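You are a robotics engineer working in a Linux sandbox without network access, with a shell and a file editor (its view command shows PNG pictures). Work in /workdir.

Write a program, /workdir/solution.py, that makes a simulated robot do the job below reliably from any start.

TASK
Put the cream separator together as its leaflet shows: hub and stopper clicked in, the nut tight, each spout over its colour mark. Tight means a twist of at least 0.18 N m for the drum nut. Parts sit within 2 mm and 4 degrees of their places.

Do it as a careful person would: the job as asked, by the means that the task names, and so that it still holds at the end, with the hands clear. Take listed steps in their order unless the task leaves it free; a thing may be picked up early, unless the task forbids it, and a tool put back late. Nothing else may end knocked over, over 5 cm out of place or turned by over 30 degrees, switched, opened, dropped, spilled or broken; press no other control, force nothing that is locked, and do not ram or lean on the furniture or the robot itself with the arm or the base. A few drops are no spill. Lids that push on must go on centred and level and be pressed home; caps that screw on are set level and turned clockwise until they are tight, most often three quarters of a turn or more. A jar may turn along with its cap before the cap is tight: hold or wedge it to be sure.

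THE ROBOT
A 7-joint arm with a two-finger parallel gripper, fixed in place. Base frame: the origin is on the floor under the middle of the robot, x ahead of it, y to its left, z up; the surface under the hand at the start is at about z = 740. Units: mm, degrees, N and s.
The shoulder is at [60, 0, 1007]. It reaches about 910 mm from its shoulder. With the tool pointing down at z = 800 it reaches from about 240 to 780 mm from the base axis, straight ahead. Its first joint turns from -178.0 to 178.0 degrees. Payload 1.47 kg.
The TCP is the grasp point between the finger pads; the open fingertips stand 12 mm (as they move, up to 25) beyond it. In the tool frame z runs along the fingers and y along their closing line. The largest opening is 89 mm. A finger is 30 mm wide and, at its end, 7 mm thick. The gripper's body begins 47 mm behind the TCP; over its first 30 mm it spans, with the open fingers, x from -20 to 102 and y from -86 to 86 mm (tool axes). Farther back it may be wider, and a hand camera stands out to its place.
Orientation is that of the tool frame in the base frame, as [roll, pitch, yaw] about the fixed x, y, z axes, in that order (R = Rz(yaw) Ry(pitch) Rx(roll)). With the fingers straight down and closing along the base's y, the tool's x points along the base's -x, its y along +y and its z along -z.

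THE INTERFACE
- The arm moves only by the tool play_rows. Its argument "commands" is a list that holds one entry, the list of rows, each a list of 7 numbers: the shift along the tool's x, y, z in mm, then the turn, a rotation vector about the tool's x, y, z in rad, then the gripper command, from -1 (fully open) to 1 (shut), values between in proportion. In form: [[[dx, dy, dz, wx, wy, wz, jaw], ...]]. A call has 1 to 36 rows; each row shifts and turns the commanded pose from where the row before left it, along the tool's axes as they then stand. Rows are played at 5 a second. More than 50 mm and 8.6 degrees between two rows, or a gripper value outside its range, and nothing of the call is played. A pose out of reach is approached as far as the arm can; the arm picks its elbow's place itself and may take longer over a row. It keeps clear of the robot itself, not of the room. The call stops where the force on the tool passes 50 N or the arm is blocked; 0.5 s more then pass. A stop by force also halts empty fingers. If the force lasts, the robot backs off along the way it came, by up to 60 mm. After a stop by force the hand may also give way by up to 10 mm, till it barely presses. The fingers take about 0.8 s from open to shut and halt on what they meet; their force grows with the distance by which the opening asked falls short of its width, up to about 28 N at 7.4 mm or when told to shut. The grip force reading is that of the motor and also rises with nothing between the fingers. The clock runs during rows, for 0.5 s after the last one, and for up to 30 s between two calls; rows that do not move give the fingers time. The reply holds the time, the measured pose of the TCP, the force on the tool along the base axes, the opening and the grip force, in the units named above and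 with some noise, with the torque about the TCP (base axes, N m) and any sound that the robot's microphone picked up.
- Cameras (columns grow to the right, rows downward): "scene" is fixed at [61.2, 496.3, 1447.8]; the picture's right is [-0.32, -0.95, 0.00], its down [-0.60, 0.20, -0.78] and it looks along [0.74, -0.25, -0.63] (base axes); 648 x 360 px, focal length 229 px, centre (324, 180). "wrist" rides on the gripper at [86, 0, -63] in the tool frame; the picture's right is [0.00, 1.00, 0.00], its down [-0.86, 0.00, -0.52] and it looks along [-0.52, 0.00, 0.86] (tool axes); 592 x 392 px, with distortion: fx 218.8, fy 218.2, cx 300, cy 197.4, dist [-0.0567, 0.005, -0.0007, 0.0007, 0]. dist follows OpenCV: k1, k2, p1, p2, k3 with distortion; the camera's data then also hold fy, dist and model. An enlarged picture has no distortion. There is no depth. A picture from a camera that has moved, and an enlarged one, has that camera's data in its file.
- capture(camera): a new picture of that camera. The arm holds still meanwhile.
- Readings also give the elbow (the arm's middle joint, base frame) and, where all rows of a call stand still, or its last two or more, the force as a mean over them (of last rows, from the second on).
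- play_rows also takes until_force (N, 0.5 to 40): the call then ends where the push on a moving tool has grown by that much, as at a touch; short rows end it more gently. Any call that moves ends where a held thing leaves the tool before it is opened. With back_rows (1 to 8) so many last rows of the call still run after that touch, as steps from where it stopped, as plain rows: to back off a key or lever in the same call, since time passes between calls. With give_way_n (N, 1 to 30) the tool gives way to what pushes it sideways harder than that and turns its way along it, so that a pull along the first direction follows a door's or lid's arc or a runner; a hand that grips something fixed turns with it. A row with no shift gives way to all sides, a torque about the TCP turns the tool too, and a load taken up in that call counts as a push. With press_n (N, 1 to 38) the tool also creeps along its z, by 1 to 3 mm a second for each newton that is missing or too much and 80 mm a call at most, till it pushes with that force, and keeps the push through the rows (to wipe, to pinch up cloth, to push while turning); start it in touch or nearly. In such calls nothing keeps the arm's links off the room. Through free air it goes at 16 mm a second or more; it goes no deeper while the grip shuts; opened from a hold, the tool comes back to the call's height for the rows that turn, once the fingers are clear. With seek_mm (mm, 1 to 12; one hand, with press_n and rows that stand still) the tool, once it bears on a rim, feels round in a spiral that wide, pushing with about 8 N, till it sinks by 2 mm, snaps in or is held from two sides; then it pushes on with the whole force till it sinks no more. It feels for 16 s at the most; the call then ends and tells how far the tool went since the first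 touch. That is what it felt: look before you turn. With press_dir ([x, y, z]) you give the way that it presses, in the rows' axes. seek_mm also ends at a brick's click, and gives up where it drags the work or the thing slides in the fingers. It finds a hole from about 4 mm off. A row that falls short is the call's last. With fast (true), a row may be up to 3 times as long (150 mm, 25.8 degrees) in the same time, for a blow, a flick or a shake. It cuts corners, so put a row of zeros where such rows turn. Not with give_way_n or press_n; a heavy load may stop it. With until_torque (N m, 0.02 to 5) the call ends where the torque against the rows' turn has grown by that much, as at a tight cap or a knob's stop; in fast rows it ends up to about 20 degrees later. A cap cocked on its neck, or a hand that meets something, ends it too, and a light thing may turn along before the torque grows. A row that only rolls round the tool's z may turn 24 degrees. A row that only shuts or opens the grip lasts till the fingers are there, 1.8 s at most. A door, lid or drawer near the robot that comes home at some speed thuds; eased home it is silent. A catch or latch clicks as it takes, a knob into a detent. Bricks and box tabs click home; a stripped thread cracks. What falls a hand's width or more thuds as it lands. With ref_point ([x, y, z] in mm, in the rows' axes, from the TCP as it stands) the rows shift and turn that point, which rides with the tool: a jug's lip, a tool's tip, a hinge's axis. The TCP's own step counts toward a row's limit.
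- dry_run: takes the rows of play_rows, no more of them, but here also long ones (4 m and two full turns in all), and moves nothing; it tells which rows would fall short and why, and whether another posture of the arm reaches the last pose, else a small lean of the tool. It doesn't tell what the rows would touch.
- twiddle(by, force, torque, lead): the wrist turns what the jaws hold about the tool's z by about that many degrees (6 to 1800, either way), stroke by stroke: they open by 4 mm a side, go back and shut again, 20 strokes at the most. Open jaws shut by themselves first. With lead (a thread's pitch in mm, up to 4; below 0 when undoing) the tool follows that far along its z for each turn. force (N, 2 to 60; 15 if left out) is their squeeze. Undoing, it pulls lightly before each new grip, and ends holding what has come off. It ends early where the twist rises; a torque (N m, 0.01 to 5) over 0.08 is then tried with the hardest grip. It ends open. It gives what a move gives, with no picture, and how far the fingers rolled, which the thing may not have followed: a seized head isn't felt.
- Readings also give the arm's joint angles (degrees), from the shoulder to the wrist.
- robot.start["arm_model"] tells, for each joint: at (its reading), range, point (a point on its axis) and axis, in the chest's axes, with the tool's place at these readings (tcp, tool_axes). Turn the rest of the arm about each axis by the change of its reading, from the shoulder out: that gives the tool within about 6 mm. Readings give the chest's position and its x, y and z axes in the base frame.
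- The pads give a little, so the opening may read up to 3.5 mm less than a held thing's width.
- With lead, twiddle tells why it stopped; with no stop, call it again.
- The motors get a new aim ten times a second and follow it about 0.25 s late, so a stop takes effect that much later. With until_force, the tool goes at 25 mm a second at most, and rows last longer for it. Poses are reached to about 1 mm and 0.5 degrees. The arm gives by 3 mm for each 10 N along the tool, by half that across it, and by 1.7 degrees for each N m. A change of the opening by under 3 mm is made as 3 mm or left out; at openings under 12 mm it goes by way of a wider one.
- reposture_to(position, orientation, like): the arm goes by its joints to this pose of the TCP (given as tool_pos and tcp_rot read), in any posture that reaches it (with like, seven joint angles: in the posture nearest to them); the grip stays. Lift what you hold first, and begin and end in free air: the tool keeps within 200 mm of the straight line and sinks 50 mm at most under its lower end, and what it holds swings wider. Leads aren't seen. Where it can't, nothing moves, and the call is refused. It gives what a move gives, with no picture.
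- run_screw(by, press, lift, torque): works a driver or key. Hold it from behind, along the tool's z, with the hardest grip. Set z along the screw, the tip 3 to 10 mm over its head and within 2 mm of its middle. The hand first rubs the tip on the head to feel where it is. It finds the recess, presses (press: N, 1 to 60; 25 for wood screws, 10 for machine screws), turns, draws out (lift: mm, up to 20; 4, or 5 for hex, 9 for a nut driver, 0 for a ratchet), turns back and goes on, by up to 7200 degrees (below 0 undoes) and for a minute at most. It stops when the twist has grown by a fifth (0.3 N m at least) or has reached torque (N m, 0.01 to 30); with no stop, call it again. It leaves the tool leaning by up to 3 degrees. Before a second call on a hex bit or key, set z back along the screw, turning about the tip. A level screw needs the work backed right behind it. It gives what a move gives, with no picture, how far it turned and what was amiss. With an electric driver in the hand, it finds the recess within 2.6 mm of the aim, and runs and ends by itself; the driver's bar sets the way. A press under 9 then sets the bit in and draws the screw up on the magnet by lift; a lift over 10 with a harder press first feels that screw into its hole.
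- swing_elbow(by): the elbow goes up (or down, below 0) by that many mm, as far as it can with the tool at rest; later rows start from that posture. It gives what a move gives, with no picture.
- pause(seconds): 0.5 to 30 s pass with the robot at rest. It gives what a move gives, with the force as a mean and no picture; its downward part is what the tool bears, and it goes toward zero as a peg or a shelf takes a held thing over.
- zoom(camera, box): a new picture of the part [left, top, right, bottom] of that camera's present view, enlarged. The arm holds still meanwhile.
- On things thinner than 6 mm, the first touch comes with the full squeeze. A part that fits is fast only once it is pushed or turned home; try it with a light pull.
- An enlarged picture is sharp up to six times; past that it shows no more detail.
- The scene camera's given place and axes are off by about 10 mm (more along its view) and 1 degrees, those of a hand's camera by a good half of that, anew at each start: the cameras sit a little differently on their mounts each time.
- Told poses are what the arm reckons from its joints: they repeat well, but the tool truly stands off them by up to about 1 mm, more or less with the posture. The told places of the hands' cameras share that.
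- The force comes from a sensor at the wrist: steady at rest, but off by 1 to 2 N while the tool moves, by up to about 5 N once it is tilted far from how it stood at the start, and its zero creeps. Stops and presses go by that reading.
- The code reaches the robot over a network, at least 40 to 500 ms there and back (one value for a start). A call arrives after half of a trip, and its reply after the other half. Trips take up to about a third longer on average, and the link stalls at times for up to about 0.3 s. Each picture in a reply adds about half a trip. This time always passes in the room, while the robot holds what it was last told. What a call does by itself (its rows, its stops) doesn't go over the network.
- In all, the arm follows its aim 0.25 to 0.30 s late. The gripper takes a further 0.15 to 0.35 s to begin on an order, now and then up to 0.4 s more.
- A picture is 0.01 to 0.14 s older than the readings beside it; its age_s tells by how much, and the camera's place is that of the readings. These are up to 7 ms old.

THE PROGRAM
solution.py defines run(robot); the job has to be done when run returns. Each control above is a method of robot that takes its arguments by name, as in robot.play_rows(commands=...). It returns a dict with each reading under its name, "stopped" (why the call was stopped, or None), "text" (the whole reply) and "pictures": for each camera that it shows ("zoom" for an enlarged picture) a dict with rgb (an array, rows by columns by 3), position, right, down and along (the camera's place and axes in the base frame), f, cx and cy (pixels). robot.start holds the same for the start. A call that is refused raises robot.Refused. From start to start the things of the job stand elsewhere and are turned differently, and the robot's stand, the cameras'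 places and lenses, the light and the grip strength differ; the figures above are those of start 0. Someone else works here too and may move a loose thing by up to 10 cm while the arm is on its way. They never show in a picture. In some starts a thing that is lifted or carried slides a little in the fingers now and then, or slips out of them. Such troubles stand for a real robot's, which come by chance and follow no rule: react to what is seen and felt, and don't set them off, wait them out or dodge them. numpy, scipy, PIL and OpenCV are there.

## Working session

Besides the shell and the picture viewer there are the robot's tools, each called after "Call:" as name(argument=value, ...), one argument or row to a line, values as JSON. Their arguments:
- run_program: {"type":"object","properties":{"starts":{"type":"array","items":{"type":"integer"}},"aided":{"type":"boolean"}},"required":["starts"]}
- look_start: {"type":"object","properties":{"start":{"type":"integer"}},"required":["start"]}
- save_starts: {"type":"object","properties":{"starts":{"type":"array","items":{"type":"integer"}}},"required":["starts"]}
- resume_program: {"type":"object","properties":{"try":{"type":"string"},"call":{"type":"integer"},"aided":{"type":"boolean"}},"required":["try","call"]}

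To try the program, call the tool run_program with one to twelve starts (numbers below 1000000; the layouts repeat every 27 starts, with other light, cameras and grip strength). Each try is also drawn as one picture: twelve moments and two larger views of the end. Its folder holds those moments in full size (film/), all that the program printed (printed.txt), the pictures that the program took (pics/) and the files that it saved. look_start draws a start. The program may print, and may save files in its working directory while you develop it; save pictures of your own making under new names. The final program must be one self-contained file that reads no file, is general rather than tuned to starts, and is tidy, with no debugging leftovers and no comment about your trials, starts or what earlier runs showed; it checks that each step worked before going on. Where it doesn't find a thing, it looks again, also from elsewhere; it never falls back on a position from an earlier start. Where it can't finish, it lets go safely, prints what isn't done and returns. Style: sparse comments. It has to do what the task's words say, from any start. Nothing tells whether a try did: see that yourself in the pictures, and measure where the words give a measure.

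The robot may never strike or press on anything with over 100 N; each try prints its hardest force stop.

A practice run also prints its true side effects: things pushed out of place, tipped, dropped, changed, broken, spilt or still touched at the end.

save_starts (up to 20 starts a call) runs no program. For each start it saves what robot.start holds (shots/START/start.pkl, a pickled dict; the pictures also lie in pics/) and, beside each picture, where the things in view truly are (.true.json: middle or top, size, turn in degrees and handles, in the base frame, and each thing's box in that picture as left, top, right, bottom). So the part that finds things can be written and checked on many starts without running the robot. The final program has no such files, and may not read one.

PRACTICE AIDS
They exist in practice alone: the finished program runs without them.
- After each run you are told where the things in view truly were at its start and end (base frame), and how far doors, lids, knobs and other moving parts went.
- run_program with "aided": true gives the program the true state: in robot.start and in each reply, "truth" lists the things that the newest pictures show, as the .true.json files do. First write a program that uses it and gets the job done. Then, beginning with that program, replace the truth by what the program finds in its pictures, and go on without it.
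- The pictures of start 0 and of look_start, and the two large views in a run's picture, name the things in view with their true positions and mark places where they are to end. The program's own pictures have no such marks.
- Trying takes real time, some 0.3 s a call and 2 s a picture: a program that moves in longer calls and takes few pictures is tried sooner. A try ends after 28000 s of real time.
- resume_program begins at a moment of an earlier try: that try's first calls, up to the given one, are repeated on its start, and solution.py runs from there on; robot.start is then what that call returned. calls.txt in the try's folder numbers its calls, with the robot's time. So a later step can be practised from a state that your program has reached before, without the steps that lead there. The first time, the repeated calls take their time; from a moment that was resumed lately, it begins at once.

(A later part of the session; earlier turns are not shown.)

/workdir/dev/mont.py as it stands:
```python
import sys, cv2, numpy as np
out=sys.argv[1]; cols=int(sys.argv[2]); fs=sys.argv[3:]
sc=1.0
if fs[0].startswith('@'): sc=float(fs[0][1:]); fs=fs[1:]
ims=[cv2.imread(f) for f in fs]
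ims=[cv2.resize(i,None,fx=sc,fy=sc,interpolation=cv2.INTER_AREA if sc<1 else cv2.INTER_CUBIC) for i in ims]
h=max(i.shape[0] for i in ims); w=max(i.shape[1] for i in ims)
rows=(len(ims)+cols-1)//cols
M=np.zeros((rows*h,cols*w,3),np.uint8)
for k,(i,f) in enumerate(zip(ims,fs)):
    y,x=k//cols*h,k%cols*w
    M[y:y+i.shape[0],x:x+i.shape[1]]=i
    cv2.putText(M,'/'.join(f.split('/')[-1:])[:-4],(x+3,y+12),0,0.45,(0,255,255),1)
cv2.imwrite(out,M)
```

```bash
cd /workdir && cat src/d_detect.py src/e_scene.py
```

```text
# ---------------------------------------------------------------- finding things

class Thing:
    def __init__(self, shape, pose, score=0., views=()):
        self.shape, self.pose, self.score, self.views = shape, pose, score, list(views)

    @property
    def middle(self):
        return self.pose(self.shape.middle)

    @property
    def cloud(self):
        return self.pose(self.shape.cloud)

    def __iter__(self):
        return iter((self.shape, self.pose))

    def overlaps(self, other):
        """Whether the two would take up the same room, or one would be a detail of the other."""
        small, big = sorted((self, other), key=lambda t: t.shape.extent)
        if norm(small.middle - big.middle) > small.shape.extent + big.shape.extent + 50:
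            return False
        if GASKET in (small.shape, big.shape) and {small.shape, big.shape} & {DISC, NECKED, NUT}:
            return False
        p = big.pose.local(small.cloud)
        inside = norm(p[:, :2]) < big.shape.girth[np.clip(p[:, 2], 0, big.shape.height).astype(int)] - 1
        if big.shape.has_chute:
            inside |= (np.abs(p[:, 0] - 85) < 28) & (np.abs(p[:, 1]) < 10)
        return np.mean(inside & (p[:, 2] > -6) & (p[:, 2] < big.shape.height + 6)) > .2


def level_grid(centre, reach, step=4.):
    x = np.arange(-reach, reach + step, step)
    return np.stack([*np.meshgrid(x, x), np.zeros((len(x), len(x)))], -1) + centre


def colour_share(colour, views, points, blur=1):
    """For points on a grid, the share of the views that show the colour there."""
    uvs = [v.project(points) for v in views]
    shown = sum(sample(v.colours[colour], uv) for v, uv in zip(views, uvs))
    seen = sum(sample(v.clear, uv) for v, uv in zip(views, uvs))
    return cv2.blur(shown, (blur, blur)) / (cv2.blur(seen, (blur, blur)) + .1)


def guesses(shape, views, grid, rests, count, allowed=True):
    """The likeliest rough poses of a shape that rests at about the grid's level."""
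    size = int(shape.extent / norm(grid[0, 1] - grid[0, 0])) * 2 + 1
    share = colour_share(shape.colour, views, grid + UP * min(shape.height / 2, shape.radius), size)
    spots = grid[allowed & (share > (.06 if shape in (GASKET, STOPPER) else .14))]
    near = [sample(v.clear, v.project(spots)) > 0 for v in views]
    if shape.radius > 40:
        near = [v.shows(spots + UP * shape.height) | n for v, n in zip(views, near)]
    rows = []
    for tilt in rests if len(spots) else ():
        for yaw in range(0, 360, 15) if tilt % 180 else (0,):
            R = turn(UP, yaw) @ turn(Y_AXIS, tilt)
            for lift in (0,) if tilt % 180 else (-4, 4, 12):
                middles = spots + UP * (lift + shape.middle @ R[2] - shape.lowest(R))
                total = np.zeros((3, len(spots)))
                for view, some in zip(views, near):
                    if some.any():
                        total[:, some] += view.likeness(shape, R[:, 2], middles[some])
                score = np.maximum(total[0], 0) * (total[1] + .1 * total[2]) / (total[2] + .4) ** 2
                rows += [(score[i], middles[i], R) for i in np.argsort(-score)[:40 * count]]
    found = []
    for score, middle, R in sorted(rows, key=lambda row: -row[0]):
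        if found and (len(found) == count or score < .25 * found[0].score):
            break
        if all(norm(middle - t.middle) > .6 * shape.extent or angle(R[:, 2], t.pose.axis) > 50 for t in found):
            found.append(Thing(shape, Pose(middle - R @ shape.middle, R), score))
    return found


def judge(shape, pose, views, others=(), reach=4., slack=(15, 15, 8, 25), frame=np.eye(3)):
    """The shape fitted to the views, scored by edges and colour."""
    pose, share = fit([(shape, Pose())], pose, views, reach, (*slack, .02), others, frame)
    tint = np.concatenate([v.tint(shape, pose, others) for v in views])
    return Thing(shape, pose, share * ramp(tint.sum() / (len(tint) + 1), -.15, .55), views)


def best_of(things):
    return max(things, key=lambda thing: thing.score)


def polish(shape, pose, views, others, slack, frame=np.eye(3), tries=30):
    """Fits from many starts near the pose, since neighbouring edges are easily taken for one another."""
    random = np.random.default_rng(0)
    best = judge(shape, pose, views, others, 2.5, slack, frame)
    ray = frame @ (unit(pose(shape.middle) - views[0].pose.p) @ frame * np.minimum(np.array(slack[:3]) / 3, 1))
    for i in range(3 * tries):
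        if i >= tries and best.score > .62:
            break
        start, size = (best.pose, .5) if i % 2 else (pose, 1.)
        x = size * random.normal(size=6)
        start = start.shifted(frame @ (x[:3] * slack[:3] / 3) + 5 * x[3] * ray)
        start = start.turned(spin(start.R[:, :2] @ np.radians(.6 * slack[3] * x[4:])), start(shape.middle))
        best = max(best, judge(shape, start, views, others, 2.5 * size, slack, frame),
                   key=lambda thing: thing.score - .008 * norm(thing.middle - pose(shape.middle)))
    return best


def aim_chute(thing, views, others=(), span=12.):
    """Turns a spout about its axis to where its chute shows; tells whether it does show."""
    step = max(span / 45, .5)

    def evidence(pose):
        rows = [v.misfit(thing.shape, pose, 1.2 * step, others) for v in views]
        edges = sum(np.sum((w * c * robust(e, 2 * step))[norm(pose.local(p)[:, :2]) > 60]) for p, _, e, w, c in rows)
        bed = pose([(x, y, 14) for x in range(62, 110, 6) for y in (-7, 0, 7)])
        tint = np.concatenate([sample(v.colours[thing.shape.colour], v.project(bed[v.shows(bed)])) for v in views])
        return edges * tint.sum() / (len(tint) + 1)

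    poses = [thing.pose * Pose(R=turn(UP, a)) for a in np.arange(-span, span + step, step)]
    scores = np.convolve([evidence(pose) for pose in poses], [.25, .5, .25], 'same')
    if scores.max() < 5:
        return False
    thing.pose = poses[np.argmax(scores)]
    return step == .5 or aim_chute(thing, views, others)


def settle(thing, views, others=(), levels=(TABLE, MAT, MAT + 8), tries=0):
    """Fits a thing as standing on one of the levels, and as leaning any way; keeps the best."""
    shape, pose = thing
    poses = [pose] + [pose.turned(turn(heading(a), 16), thing.middle) for a in range(0, 360, 72)]
    leaning = best_of([judge(shape, start, views, others) for start in poses])
    fits = [leaning, polish(shape, leaning.pose, views, others, (6, 6, 6, 8), tries=tries)] if tries else [leaning]
    for z in levels if leaning.pose.tilt < 25 else ():
        for start in (thing, leaning):
            upright = Pose(at_height(start.middle, z), swing(start.pose.axis, UP) @ start.pose.R)
            fits.append(judge(shape, upright, views, others, slack=(15, 15, .05, .03)))
            fits[-1].score *= 1.07
    best = best_of(fits)
    best.pose = Pose(best.pose.p, swing(pose.axis, best.pose.axis) @ pose.R)
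    return best


def views_of(thing, views, most=3):
    """The views that show most of a thing."""
    worth = [v.shows(thing.cloud[::9]).mean() ** 2 * v.scale(thing.middle) for v in views]
    return [views[i] for i in np.argsort(worth)[::-1][:most] if worth[i] > .3 * max(worth)]


def candidates(shape, count, views, grid, known, rests, allowed):
    for other in known:
        if other.shape is not GASKET:
            allowed = allowed & (norm((grid - other.middle)[..., :2]) > .8 * min(other.shape.radius, other.shape.extent / 1.5))
    for guess in guesses(shape, views, grid, rests, count, allowed):
        good = views_of(guess, views)
        if good and not any(guess.overlaps(t) for t in known):
            thing = settle(guess, good, known)
            if shape.has_chute:
                shown = aim_chute(thing, good, known, 180.)
                thing = settle(thing, good, known)
                thing.score *= 1 if shown else .6
            if min(abs(thing.pose.tilt - rest) for rest in rests) < 50:
                yield thing


def detect(shapes, views, grid, known=(), rests=None, allowed=True):
    """Finds the shapes (one entry for each thing sought) among the known things; the plain ones first."""
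    found, left = [], list(shapes)
    for least, more in ((.4, 3), (.27, 6)):
        things = [thing for shape in dict.fromkeys(left) for thing in candidates(
            shape, 2 * left.count(shape) + more, views, grid, [*known, *found], rests or shape.rests, allowed)]
        for thing in sorted(things, key=lambda t: -t.score * t.shape.extent ** .3):
            if thing.shape in left and thing.score > least and not any(thing.overlaps(t) for t in (*known, *found)):
                found.append(thing)
                left.remove(thing.shape)
    return found


def find_boards(views, shoulder):
    """The two green boards, left one first, each with its y axis pointing away from the robot."""
    grid = level_grid(at_height(shoulder, MAT), 950, 3.)
    mask = cv2.morphologyEx(np.uint8(colour_share('green', views, grid) > .42), cv2.MORPH_OPEN, np.ones((4, 4)))
    count, labels = cv2.connectedComponents(cv2.morphologyEx(mask, cv2.MORPH_CLOSE, np.ones((13, 13))))
    boards = []
    for label in range(1, count):
        centre, size, yaw = cv2.minAreaRect(np.float32(grid[labels == label][:, :2]))
        if 285 < min(size) and max(size) < 370:
            boards.append((at_height(centre, MAT), yaw))
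    if len(boards) != 2:
        return []
    boards.sort(key=lambda board: -bearing(board[0] - shoulder))
    along = bearing(boards[1][0] - boards[0][0])
    return [Pose(p, turn(UP, along + (yaw - along + 45) % 90 - 45)) for p, yaw in boards]


def find_border(board, side, views):
    """Where the table's wood ends on one side of a board, as a frame whose y axis points beyond."""
    strip = np.c_[np.arange(-200, 201, 8.), np.zeros(51), np.full(51, TABLE - MAT)]
    lines = [board * Pose(R=turn(UP, side + yaw)) * Pose((0, y, 0))
             for y in range(185, 400, 3) for yaw in np.arange(-14, 14.1, 1.5)]
    before, beyond = (np.array([line(strip + [0, y, 0]) for line in lines]) for y in (-5, 5))
    score = sum(sample(v.colours['warm'], v.project(before)) * sample(v.colours['grey'], v.project(beyond))
                for v in views)
    return lines[int(np.argmax(np.minimum(score, 2).sum(1)))].shifted(UP * (TABLE - MAT))


def mark_bearing(colour, base, views, others):
    """The bearing of the triangle of that colour on the housing's side, or None."""
    bearings, z = np.arange(0, 360, .25), np.arange(28., 70.)[:, None]
    out = heading(bearings)
    points = base.p + out * np.interp(z, (10, 81), (76, 57.2))[..., None] + UP * z[..., None]
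    off = np.abs(wrap(bearings))
    half = np.where(z < 42, 18.5, .54 * (66.5 - z))
    inside, around, tip = off < half, (off >= half) & (off < np.maximum(half, 0) + 7), (off < half - 1) & (z > 44)

    def over(mask, values):
        spectrum = np.sum(np.fft.rfft(mask) * np.fft.rfft(values), 0)
        return np.fft.irfft(spectrum) / mask.sum()

    score = np.zeros(len(bearings))
    for view in views:
        seen = view.shows(points.reshape(-1, 3), others).reshape(points.shape[:2])
        seen &= np.sum(unit(view.pose.p - points) * (out + .24 * UP), -1) > .25
        red, own = (sample(view.colours[name], view.project(points)) for name in ('red', colour))
        contrast = over(around, red * seen) + over(inside, (1 - red) * seen) - 1
        score = np.maximum(score, contrast * (over(tip, own * seen) > .4))
    peak = bearings[np.argmax(score)]
    top = np.maximum(score - score.max() + .05, 0) * (np.abs(wrap(bearings - peak)) < 5)
    return peak + top @ wrap(bearings - peak) / top.sum() if score.max() > .55 else None


def calibrate(camera, sightings):
    """Corrects the camera's place from sightings (view, housing's top in the camera's frame) of the housing."""
    def errors(x):
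        fix, rows = Pose(x[:3], spin(x[3:6] / 200)), []
        for view, seen in sightings:
            d, ray = (view.told * fix).local(x[6:] + UP * 90) - seen, unit(seen)
            rows.append(d - .75 * ray * (ray @ d))
        return np.r_[np.ravel(rows), x[:6] * .03, (x[8] - TABLE) * .5]

    view, seen = sightings[-1]
    x = least_squares(errors, np.r_[np.zeros(6), at_height(view.pose(seen), TABLE)], loss='cauchy', f_scale=.6).x
    camera.fix = Pose(x[:3], spin(x[3:6] / 200))
    return x[6:], norm(errors(x)[:-7].reshape(-1, 3))


def refine_camera(camera, views, base):
    """Corrects the camera's place further by the housing's edges in all the views; returns the housing's place."""
    for reach in (3, 2, 1.2, .8, .6, .6):
        H, g = np.diag([.01] * 3 + [300] * 3 + [0, 0, .5]), np.zeros(9)
        for view in views:
            p, d, error, w, clarity = view.misfit(HOUSING, Pose(base), reach)
            eye, k = view.pose, w * clarity * robust(error, 1.2 * reach)
            J = np.c_[-d @ eye.R, -np.cross(p - eye.p, d) @ eye.R, d]
            k *= 30 / (k.sum() + 10)
            H, g = H + J.T @ (J * k[:, None]), g + J.T @ (k * error)
        x = np.linalg.solve(H, g)
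        camera.fix, base = camera.fix * Pose(x[:3], spin(x[3:6])), base + x[6:]
    return base


# ---------------------------------------------------------------- what is where

class Scene:
    def __init__(self, shoulder):
        self.shoulder = shoulder
        self.boards, self.borders, self.screens, self.loose = [], [], [], []
        self.base, self.built = None, [(HOUSING, Pose())]
        self.unknown_top = TABLE + 105

    @property
    def tower(self):
        return [Thing(shape, self.base * place) for shape, place in self.built] if self.base else []

    @property
    def pegs(self):
        return [Thing(PEG, board * Pose(p)) for board in self.boards[:1] for p in PEGS]

    @property
    def showing(self):
        """The parts of the tower that are not shut in by others."""
        shapes = {shape for shape, _ in self.built}
        hidden = {GASKET, DISC, NECKED} if HOOD in shapes else set()
        hidden |= {HUB, HOOD, NUT} if CHAMBER in shapes else set()
        hidden |= {FLOAT} if BOWL in shapes else set()
        return [(shape, place) for shape, place in self.built if shape not in hidden]

    @property
    def ring(self):
        """The uppermost of the tower's wide parts."""
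        return [(shape, place) for shape, place in self.built if shape.radius > 50][-1]

    @property
    def top(self):
        return max(place.p[2] + shape.height for shape, place in self.built)

    def others(self, but=None):
        standing = [Thing(shape, self.base * place) for shape, place in self.showing] if self.base else []
        return [thing for thing in self.loose + standing if thing is not but]

    def lay_out(self, boards, views):
        """Takes the boards' places and finds the leaflets behind them and the wall beside them."""
        self.boards = boards
        leaflet, wall = np.array([[(-330, 0, 0), (330, 200, 310)]]), np.array([[(-900, 0, 0), (900, 200, 900)]])
        self.borders = [find_border(board, 0, views) for board in boards] + [find_border(boards[1], -90, views)]
        self.screens = [(border * Pose(R=turn(X_AXIS, -25)), leaflet) for border in self.borders[:2]]
        self.screens.append((self.borders[2], wall))
        self.screens.append((Pose(self.shoulder), np.array([[(-80, -80, -300), (80, 80, 120)]])))

    def place_boards(self, views):
        groups = [(BOARDS[0], Pose()), *((PEG, Pose(p)) for p in PEGS)], [(BOARDS[1], Pose())]
        for i, parts in enumerate(groups):
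            pose, share = fit(parts, self.boards[i], views, 5., (6, 6, .02, .01, 2), self.others())
            if share > .2:
                self.boards[i] = pose

    def floors(self):
        table = np.array([[(-2000, -2000, 0), (2000, 2000, self.unknown_top or TABLE)]])
        return [(Pose(), table)] + [(pose, board.bars) for pose, board in zip(self.boards, BOARDS)]

    def on_table(self, points):
        left, right, side = (border.local(points) for border in self.borders)
        behind = np.where(np.abs(left[..., 0]) < np.abs(right[..., 0]), left[..., 1], right[..., 1]) > 10
        x, y, _ = np.moveaxis(self.boards[0].local(points), -1, 0)
        return ~behind & (side[..., 1] < 10) & (y > -230) & (x > -380)

    def level(self, points):
        """The height of the surface at each point."""
        level = np.full(points.shape[:-1], TABLE)
        for pose, board in zip(self.boards, BOARDS):
            p = pose.local(points)[..., :2]
            for low, high in board.bars:
                level[np.all((p > low[:2]) & (p < high[:2]), -1)] = MAT + high[2]
        return level

    def free_places(self, shape, R):
        """Flat places where the shape has room in that orientation, each with how much."""
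        left, right = self.boards
        spots = np.array([left((0, depth, 0)) * (1 - along) + right((0, depth, 0)) * along
                          for along, depth in product(np.linspace(-.2, 1.2, 41), range(-120, 181, 20))])
        foot = np.unique(np.round((shape.cloud - shape.middle) @ R.T * [1, 1, 0] / 8), axis=0) * 8
        under = spots[:, None] + foot + 5 * unit(foot)
        levels = self.level(under)
        flat = (np.ptp(levels, axis=1) == 0) & (left.local(under)[..., 1].min(1) > -150)
        taken = cKDTree(np.vstack([thing.cloud for thing in self.others() + self.pegs])[:, :2])
        free = np.minimum(taken.query(under[flat, :, :2], distance_upper_bound=45)[0].min(1), 45)
        return [(Pose(at_height(spot - R @ shape.middle, level - shape.lowest(R)), R), gap)
                for spot, level, gap in zip(spots[flat], levels[flat, 0], free) if gap > 6]


class Room:
    """Tells how far the hand, and what it holds, would keep from everything else."""

    def __init__(self, scene, but=None):
        self.points = np.vstack([t.cloud for t in scene.others(but) + scene.pegs] + [np.zeros((0, 3))])
        self.floors, self.screens = scene.floors(), scene.screens

    @staticmethod
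    def nearest(points, pose, boxes, far=60):
        p = pose.local(points)
        p = p[np.all((p > boxes[:, 0].min(0) - far) & (p < boxes[:, 1].max(0) + far), 1)]
        return box_distance(p, boxes).min(initial=far)

    def clearance(self, points):
        return min(height_over(pose.local(points), boxes).min() for pose, boxes in self.floors)

    def grounded(self, thing, ray):
        """The thing's pose, moved along the line of sight so that it neither sinks into a surface nor hovers."""
        cloud = thing.cloud
        height = self.clearance(cloud) + .5
        if height > 0 and len(self.points) and cKDTree(self.points).query(cloud)[0].min() < 5 + height:
            return thing.pose
        return thing.pose.shifted(-ray * (height - np.clip(height, -.5, .5)) * (abs(height) < 5) / max(ray[2], .5))

    def gaps(self, tool, opening, held=None, links=None):
        """The gap to things and the gap to the surfaces beneath."""
        boxes = hand_boxes(opening)
        tips = [(x, side * (opening / 2 + y), finger_tip(opening))
                for x, y, side in product(range(-10, 11, 5), (0, 7), (-1, 1))]
        outline = tool(np.vstack([corners(boxes).reshape(-1, 3), tips]))
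        gap = self.nearest(self.points, tool, boxes)
        if held:
            outline = np.vstack([outline, (tool * held.pose)(held.shape.cloud[::3])])
            gap = min(gap, self.nearest(self.points, tool * held.pose, held.shape.bounds))
        if links is not None:
            forearm = np.vstack([np.linspace(links[3], links[5], 7), links[6]])
            tall = self.points[self.points[:, 2] > forearm[:, 2].min() - 130][::4]
            gap = min(gap, norm(tall[:, None] - forearm).min(initial=200) - 65, forearm[:, 2].min() - MAT - 65,
                      *(self.nearest(forearm, *screen, 130) - 60 for screen in self.screens[:3]))
        gap = min([gap] + [self.nearest(outline, *screen) - 3 for screen in self.screens])
        return gap, self.clearance(outline)
```

```bash
cd /workdir && python3 dev/mont.py /tmp/m7.png 3 runs/049_start7/pics/0*_zoom.png && python3 dev/mont.py /tmp/m8.png 3 $(ls runs/049_start8/pics/0*_zoom.png | head -6) && python3 dev/mont.py /tmp/m10.png 3 $(ls runs/049_start10/pics/0*_zoom.png | head -6); cat src/c_vision.py; cat dev/runlib.py dev/off.py
```

```text
# ---------------------------------------------------------------- pictures and edge fitting

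def finger_tip(opening):
    """How far the finger tips stand beyond the TCP."""
    return np.sqrt(55. ** 2 - (opening / 2 - 9) ** 2) - 30.04


def hand_boxes(opening):
    """The gripper in the tool frame: four boxes for the fingers' ends, then the rest."""
    y, z = opening / 2, finger_tip(opening)
    pairs = [[(-15, y, z - 39), (15, y + 7, z)], [(-8, y + 7, z - 39), (8, y + 13, z - 9)],
             [(-14, y - 1, z - 58), (14, y + 19, z - 39)], [(-7, y + 19, z - 70), (7, y + 31, z - 47)],
             [(-7, y + 31, z - 105), (7, y + 43, z - 58)], [(-14, min(y, 16), -50), (14, y + 5, z - 52)]]
    boxes = []
    for low, high in pairs:
        boxes += [[low, high], [(low[0], -high[1], low[2]), (high[0], -low[1], high[2])]]
    boxes += [[(-22, -51, -90), (22, 51, -47)], [(-32, -51, -175), (32, 51, -90)],
              [(-52, -19, -115), (-22, 19, -73)], [(72, -17, -95), (112, 17, -55)],
              [(30, -8, -125), (80, 8, -85)], [(-44, -44, -290), (44, 44, -175)]]
    return np.array(boxes, float)


def ramp(x, low, high):
    return np.clip((x - low) / (high - low), 0, 1)


def sample(image, uv):
    count = np.size(uv) // 2
    flat = np.zeros((count // 256 + 1, 256, 2), np.float32)
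    flat.reshape(-1, 2)[:count] = np.reshape(uv, (-1, 2))
    out = cv2.remap(image, flat, None, cv2.INTER_LINEAR, borderMode=cv2.BORDER_REPLICATE)
    return out.reshape(-1, *image.shape[2:])[:count].reshape(np.shape(uv)[:-1] + image.shape[2:])


class Camera:
    """The wrist camera's place on the tool: as told, and the correction found for it."""

    def __init__(self, start):
        self.picture = start['pictures']['wrist']
        self.told = reported_pose(start).inverse() * picture_pose(self.picture)
        self.fix = Pose()

    @property
    def mount(self):
        return self.told * self.fix

    def register(self, shots):
        """From pairs of a tool reading and a picture's pose: the told mount, and the fixed offset between the two."""
        def solve(errors):
            A = np.vstack([np.c_[tool.R, np.eye(3)] for tool, _ in shots] + [np.diag([.1] * 5 + [1.5])])
            return np.linalg.lstsq(A, np.r_[np.ravel(errors), np.zeros(6)], rcond=None)[0].reshape(2, 3)

        own, common = solve([rotvec(eye.R @ (tool.R @ self.told.R).T) for tool, eye in shots])
        self.told.R = spin(own) @ self.told.R
        own, shift = solve([(eye * self.told.inverse()).p - tool.p for tool, eye in shots])
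        self.told.p += own
        return Pose(shift, spin(common))

    def box(self, tool, points, most=6.):
        """The part of the camera's picture that holds the points."""
        pic = self.picture
        h, w = pic['rgb'].shape[:2]
        p = (tool * self.mount).local(points)
        xy = np.clip(p[:, :2] / np.maximum(p[:, 2:], 1), -1.6, 1.6)
        r = np.sum(xy ** 2, 1, keepdims=True)
        uv = xy * (1 + pic['dist'][0] * r + pic['dist'][1] * r * r) * pic['f'] + [pic['cx'], pic['cy']]
        low, high = np.clip(uv.min(0), 0, [w, h]), np.clip(uv.max(0), 0, [w, h])
        half = np.array([w, h]) / 2 * max(1 / most, np.max((high - low) / [w, h]))
        centre = np.clip((low + high) / 2, half, [w, h] - half)
        return [int(round(x)) for x in (*(centre - half), *(centre + half))]


def reported_pose(reply):
    return Pose(reply['tool_pos'], Rotation.from_euler('xyz', reply['tcp_rot'], degrees=True).as_matrix())


def picture_pose(pic):
    axes = np.c_[pic['right'], pic['down'], pic['along']]
    return Pose(pic['position'], Rotation.from_matrix(axes).as_matrix())


class View:
    def __init__(self, pic, camera, opening):
        self.camera, self.rgb = camera, np.asarray(pic['rgb'], np.float32)
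        self.told = picture_pose(pic)
        self.f, self.centre = pic['f'], np.array([pic['cx'], pic['cy']]) - .5
        self.size = np.array(self.rgb.shape[1::-1])
        self.hand = hand_boxes(opening + 3.6)[:13] + np.array([-1.2, 1.2])[:, None]
        self.smooth = cv2.GaussianBlur(self.rgb, (0, 0), .9)
        self.spread = {}
        self.grain = max(1., 2.5 * float(np.median(norm(self.smooth[:, 2:] - self.smooth[:, :-2]))) / 2)

    @property
    def pose(self):
        return self.told * self.camera.fix

    @property
    def tool(self):
        return self.told * self.camera.told.inverse()

    @cached_property
    def clear(self):
        """Where the gripper does not hide the scene."""
        mask = np.ones(self.rgb.shape[:2], np.float32)
        for box in self.tool(corners(self.hand)):
            box = box[self.pose.local(box)[:, 2] > 5]
            if len(box) > 2:
                cv2.fillConvexPoly(mask, cv2.convexHull(np.int32(self.project(box))), 0)
        return cv2.copyMakeBorder(cv2.erode(mask, np.ones((5, 5)))[2:-2, 2:-2], 2, 2, 2, 2, cv2.BORDER_CONSTANT)

    @cached_property
    def colours(self):
        """How much each pixel is of each colour; "warm" is wood and yellow alike."""
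        a, b = np.moveaxis(np.log((self.smooth[..., ::2] + 22) / (self.smooth[..., 1:2] + 22)), -1, 0)
        red, blue = ramp(a + .2 * b, .26, .4), ramp(b - a, .1, .35)
        green = ramp(-a - .1 * b, -.02, .05) * (1 - blue)
        warm = ramp(a - .25 * b, .3, .4) * (1 - red)
        grey = (1 - red) * (1 - blue) * (1 - green) * (1 - warm)
        yellow = warm * (1 - .6 * ramp(a + .2 * b, .12, .2))
        names = 'red', 'blue', 'green', 'grey', 'yellow', 'warm'
        return dict(zip(names, np.float32([red, blue, green, grey, yellow, warm]) * self.clear))

    def directions(self, blur):
        """The picture's edges as vectors of twice their angle, spread over some pixels."""
        if blur not in self.spread:
            gy, gx = np.gradient(self.smooth, axis=(0, 1))
            xx, xy, yy = (np.sum(g, -1) for g in (gx * gx, gx * gy, gy * gy))
            field = np.dstack([yy - xx, -2 * xy]) / (xx + yy + (3 * self.grain) ** 2)[..., None]
            self.spread[blur] = np.dstack([cv2.GaussianBlur(field * self.clear[..., None], (0, 0), blur), self.clear])
        return self.spread[blur]

    def likeness(self, shape, axis, middles):
        """For many places at once: the edges and the colour that agree with the shape, and the share in view."""
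        camera = self.pose
        ray = camera.p - middles
        side = unit(np.cross(axis, ray))
        frames = np.stack([np.cross(side, axis), side, np.broadcast_to(axis, side.shape)], 1) @ camera.R
        q = shape.sketch(angle(ray, axis)) @ np.float32(frames) + np.float32(camera.local(middles))[:, None]
        uv = q[..., :2] / np.maximum(q[..., 2:], 1) * np.float32(self.f) + np.float32(self.centre)
        x, y = np.moveaxis(uv[:, 44:88] - uv[:, :44], -1, 0)
        found = sample(self.directions(max(1, round(2 * np.median(self.f / norm(ray))))), uv[:, :44])
        edges = (found[..., 0] * (x * x - y * y) + found[..., 1] * 2 * x * y) / (x * x + y * y + 1e-9)
        seen = found[..., 2].mean(1)
        return np.array([edges.mean(1), sample(self.colours[shape.colour], uv[:, 88:]).mean(1), seen]) * (seen > .4)

    def tint(self, shape, pose, others=()):
        """The colour's agreement at each visible spot of the shape's surface."""
        p = pose(shape.surface(pose.local(self.pose.p)))
        p = p[self.shows(p, others)]
        return sample(self.colours[shape.colour], self.project(p))

    def project(self, points):
        p = self.pose.local(points)
        return p[..., :2] / np.maximum(p[..., 2:], 1) * self.f + self.centre

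    def ray(self, uv):
        xy = (np.asarray(uv, float) - self.centre) / self.f
        return np.concatenate([xy, np.ones_like(xy[..., :1])], -1) @ self.pose.R.T

    def on_level(self, uv, z):
        d, eye = self.ray(uv), self.pose.p
        return eye + d * ((z - eye[2]) / np.minimum(d[..., 2:], -1e-3))

    def scale(self, point):
        return self.f / max(self.pose.local(point)[2], 20)

    def shows(self, points, others=()):
        uv, eye = self.project(points), self.pose.p
        seen = np.all((uv > 3) & (uv < self.size - 4), 1) & (self.pose.local(points)[:, 2] > 10)
        seen &= ~boxes_block(self.hand, self.tool.local(points), self.tool.local(eye))
        for shape, pose in others:
            offset, rays = pose(shape.middle) - eye, unit(points - eye)
            near = seen & (offset @ offset - (rays @ offset) ** 2 < shape.extent ** 2)
            if near.any():
                seen[near] = ~shape.blocks(pose.local(points[near]), pose.local(eye))
        return seen

    def outline(self, shape, pose, others=()):
        """The shape's visible edges: points, pixels, normals in the picture and weights."""
        p, t, w = shape.edges(pose.local(self.pose.p))
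        p, t = pose(p), t @ pose.R.T
        seen = self.shows(p, others)
        p, t, w = p[seen], t[seen], w[seen]
        uv = self.project(p)
        along = self.project(p + .1 * t) - uv
        length = np.minimum(norm(along) / (.1 * self.scale(pose(shape.middle))), 1)
        return p, uv, unit(along[:, ::-1] * [1, -1]), w * length

    def nearest_edge(self, uv, normal, reach):
        """For each pixel, the offset along its normal to the likeliest edge, and its clarity."""
        steps = np.arange(-int(reach) - 3, int(reach) + 4.)
        side = normal[:, None, ::-1] * [-1.5, 1.5]
        line = uv[:, None] + normal[:, None] * steps[:, None]
        left, middle, right = (sample(self.smooth, line + k * side) for k in (-1, 0, 1))
        mean = (left + middle + right) / 3
        across = norm(mean[:, 2:] - mean[:, :-2]) / 2
        along = norm(right - left)[:, 1:-1] / 3
        before, here, after = across[:, :-2], across[:, 1:-1], across[:, 2:]
        peak = (here >= before) & (here > after) & (here > 1.7 * along[:, 1:-1])
        offset = steps[2:-2] + .5 * (before - after) / np.minimum(before - 2 * here + after, -1e-6)
        clarity = peak * here ** 2 / (here ** 2 + (2 * self.grain) ** 2)
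        merit = clarity * here ** .3 * np.exp(-np.minimum((offset / reach) ** 2, 30))
        best = np.arange(len(uv)), merit.argmax(1)
        return np.where(peak[best], offset[best], 0), clarity[best]

    def misfit(self, shape, pose, reach, others=()):
        """Edge points, the directions in which they are measured, their errors (mm) and weights."""
        p, uv, normal, w = self.outline(shape, pose, others)
        if len(p) < 3:
            return np.zeros((0, 3)), np.zeros((0, 3)), np.zeros(0), np.zeros(0), np.zeros(0)
        camera = self.pose
        offset, clarity = self.nearest_edge(uv, normal, max(reach * self.scale(pose(shape.middle)), 1.8))
        q = camera.local(p)
        direction = np.c_[normal, -np.sum(normal * q[:, :2], 1) / q[:, 2]] @ camera.R.T
        return p, direction, offset * q[:, 2] / self.f, w, clarity


def robust(error, reach):
    return 1 / (1 + (error / (.5 * reach)) ** 2) ** 2


def fit(parts, pose, views, reach, slack, others=(), frame=np.eye(3)):
    """Draws a rigid group of (shape, place) onto the edges in the views; returns its pose and the share found.

    `slack` is how far it is expected to move: mm along the axes of `frame`, then degrees of tilt and of spin.
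    """
    first, pivot = pose, np.mean([place(shape.middle) for shape, place in parts], 0)
    stiff, own = np.zeros((6, 6)), np.outer(pose.axis, pose.axis)
    stiff[:3, :3] = frame @ np.diag(1 / np.square(slack[:3])) @ frame.T
    stiff[3:, 3:] = (np.eye(3) - own) / np.radians(slack[3]) ** 2 + own / np.radians(slack[4]) ** 2
    for now in (reach, reach, .6 * reach, .4 * reach, max(.25 * reach, .6), .6):
        centre, placed = pose(pivot), [(shape, pose * place) for shape, place in parts]
        rows = [v.misfit(*part, now, [*others, *placed[:i], *placed[i + 1:]])
                for v in views for i, part in enumerate(placed)]
        p, d, error, w, clarity = map(np.concatenate, zip(*rows))
        if len(p) < 12:
            return pose, 0.
        J = np.c_[d, np.cross(p - centre, d)]
        moved = np.r_[centre - first(pivot), rotvec(pose.R @ first.R.T)]
        x = np.zeros(6)
        for spread in (2, 1, .7):
            k = w * clarity * robust(error - J @ x, max(spread * now, .6)) / max(now, .8) ** 2
            x = np.linalg.solve(J.T @ (J * k[:, None]) + stiff, J.T @ (k * error) - stiff @ moved)
        pose = pose.turned(spin(x[3:]), centre).shifted(x[:3])
    near = max(.45, .7 / max(v.scale(centre) for v in views))
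    return pose, float(np.sum(w * clarity * np.exp(-((error - J @ x) / near) ** 2 / 2)) / (w.sum() + 3))
import sys; sys.path.insert(0,'/workdir/dev')
from tools import *
NAMES={'separator housing':HOUSING,'rubber gasket':GASKET,'cone disc':DISC,'long necked disc':NECKED,'drum hood':HOOD,'skim milk spout':SKIM,'cream spout':CREAM,'float chamber':CHAMBER,'hollow float':FLOAT,'milk bowl':BOWL,'drum nut':NUT,'drum hub':HUB,'milk stopper':STOPPER}
class Run:
    def __init__(s,name):
        s.dir=glob.glob(f'/workdir/runs/{name}*')[0]; s.d=d=pickle.load(open(s.dir+'/pics.pkl','rb'))
        s.cam=Camera(d['start']); s.cam.fix=Pose(*d['fix']); s.cam.told=Pose(*d['told']) if 'told' in d else s.cam.told; s.pics={n:(p,w,t) for n,p,w,t in d['pics']}; s.cache={}
    def __getitem__(s,n):
        if n not in s.cache: s.cache[n]=View(s.pics[n][0],s.cam,s.pics[n][1])
        return s.cache[n]
    def truth(s,n,shape,near=None):
        c=[t for t in s.pics[n][2] or [] if NAMES.get(t['name']) is shape]
        if not c: return None
        if near is not None: c.sort(key=lambda t:norm(np.array(t['centre'])-near))
        t=c[0]; m=np.array(t['centre'],float)-(27.5*heading(t['yaw']-90) if shape.has_chute else 0)
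        R=turn(UP,t['yaw']-90); return Thing(shape,Pose(m-R@shape.middle,R),t['tilt'])
def refine(build,x0,obs,slack=(5,5,5,3,3),rounds=4,prior=.05):
    """obs: list of [view,pose,others]; build(x)->Shape"""
    x=np.array(x0,float)
    for it in range(rounds):
        sh=build(x); sc=[]
        for o in obs:
            o[1],s=fit([(sh,Pose())],o[1],[o[0]],2. if it==0 else 1.,slack,o[2] if len(o)>2 else ()); sc.append(s)
        H=np.eye(len(x))*prior; g=-prior*(x-x0)
        for o in obs:
            v,po=o[:2]; sh=build(x); p,d,e,w,c=v.misfit(sh,po,1.,o[2] if len(o)>2 else ()); k=w*c*robust(e,1.2); J=[]
            if len(p)<12: continue
            for i in range(len(x)):
                y=x.copy(); y[i]+=.02; s2=build(y); q=po(s2.edges(po.local(v.pose.p))[0]); j=np.argmin(norm(p[:,None]-q[None]),1); dd=q[j]-p
                J.append(np.where(norm(dd)<.1,np.sum(dd*d,1)/.02,0))
            J=np.array(J).T; A=np.c_[d,np.cross(p-po.p,d)]; AA=A.T@(A*k[:,None])+np.diag(np.r_[1/np.square(slack[:3]),1/np.radians([slack[3],slack[3],slack[4]])**2])*.1
            B=J.T@(A*k[:,None]); H+=J.T@(J*k[:,None])-B@np.linalg.solve(AA,B.T); g+=J.T@(k*e)-B@np.linalg.solve(AA,A.T@(k*e))
        x=x+np.linalg.solve(H,g); print(x.round(2),'sd',(.3/np.sqrt(np.diag(H))).round(2),'score %.3f'%np.mean(sc))
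    return x
def refine_all(sh,obs,slack=(3,3,1.,2,1),rounds=4):
    rs=sorted(set(sh.a[:,0])-{0}); zs=sorted(set(sh.a[:,1])-{0,sh.height}); x0=np.array(rs+zs)
    def build(x):
        R=dict(zip(rs,x[:len(rs)])); Z=dict(zip(zs,x[len(rs):]))
        return Shape(sh.name,sh.colour,[(R.get(r,r),Z.get(z,z)) for r,z in sh.a],sh.bars.tolist(),sh.bar_frame)
    import io,contextlib
    b=io.StringIO()
    with contextlib.redirect_stdout(b): x=refine(build,x0,obs,slack,rounds,prior=1.)
    L=b.getvalue().split('score '); print(sh.name,len(obs),L[1][:5],L[-1][:5],' '.join('%s%g%+.2f'%('r' if i<len(rs) else 'z',a,d) for i,(a,d) in enumerate(zip(x0,x-x0)) if abs(d)>.08))
    return build(x)
def joint(build,x0,views,reaches=(5,4,3,2,1.5,1,1),others=lambda v:[]):
    x=np.array(x0,float)
    for reach in reaches:
        items=build(x); alts=[]
        for i in range(len(x)):
            y=x.copy(); y[i]+=.01; alts.append(build(y))
        H=np.eye(len(x))*.02; g=np.zeros(len(x))
        for v in views:
            for k,(sh,po) in enumerate(items):
                p,d,e,w,c=v.misfit(sh,po,reach,items[:k]+items[k+1:]+others(v))
                if len(p)<3: continue
                kk=w*c*robust(e,reach*1.2); J=[]
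                for alt in alts:
                    s2,p2=alt[k]; q=p2(s2.edges(p2.local(v.pose.p))[0]); dd=q[np.argmin(norm(p[:,None]-q[None]),1)]-p
                    J.append(np.where(norm(dd)<.1,np.sum(dd*d,1)/.01,0))
                J=np.array(J).T; H+=J.T@(J*kk[:,None]); g+=J.T@(kk*e)
        x=x+np.linalg.solve(H,g)
    print(x.round(1).tolist(),'sd',(.5/np.sqrt(np.diag(H))).round(1).tolist()); return x
import sys; sys.path.insert(0,'/workdir/dev')
from runlib import *
SHAPES={v.name:v for v in NAMES.values()}
class Fake:
    def __init__(s,st): s.start=st
def job(run,state='state0'):
    d=pickle.load(open(glob.glob(f'/workdir/runs/{run}*')[0]+f'/{state}.pkl','rb')); j=Job(Fake(d['start']))
    if 'told' in d: j.camera.told=Pose(*d['told'])
    s=j.scene; j.camera.fix=Pose(*d['fix']); s.boards=[Pose(*b) for b in d['boards']]; s.borders=[Pose(*b) for b in d['borders']]; s.screens=[(Pose(*a),b) for a,b in d['screens']]
    s.base=Pose(*d['base']); s.built=[(SHAPES[a],Pose(*b)) for a,b in d['built']]; s.loose=[Thing(SHAPES[a],Pose(*b),c) for a,b,c in d['loose']]; s.unknown_top=None
    j.marks={SHAPES[k]:(v[0][0],v[1]) for k,v in d['marks'].items()}; j.steps=STEPS[len(s.built)-1:]
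    put(j,Pose(at_height(s.base.p,1000),tool_down(j.azimuth(s.base.p)))); return j
def put(j,pose): j.arm.pose=j.arm.aim=pose; j.arm.joints=j.kinematics.reach([pose])[0][0]
def r1(x): return np.round(x,1).tolist()
```

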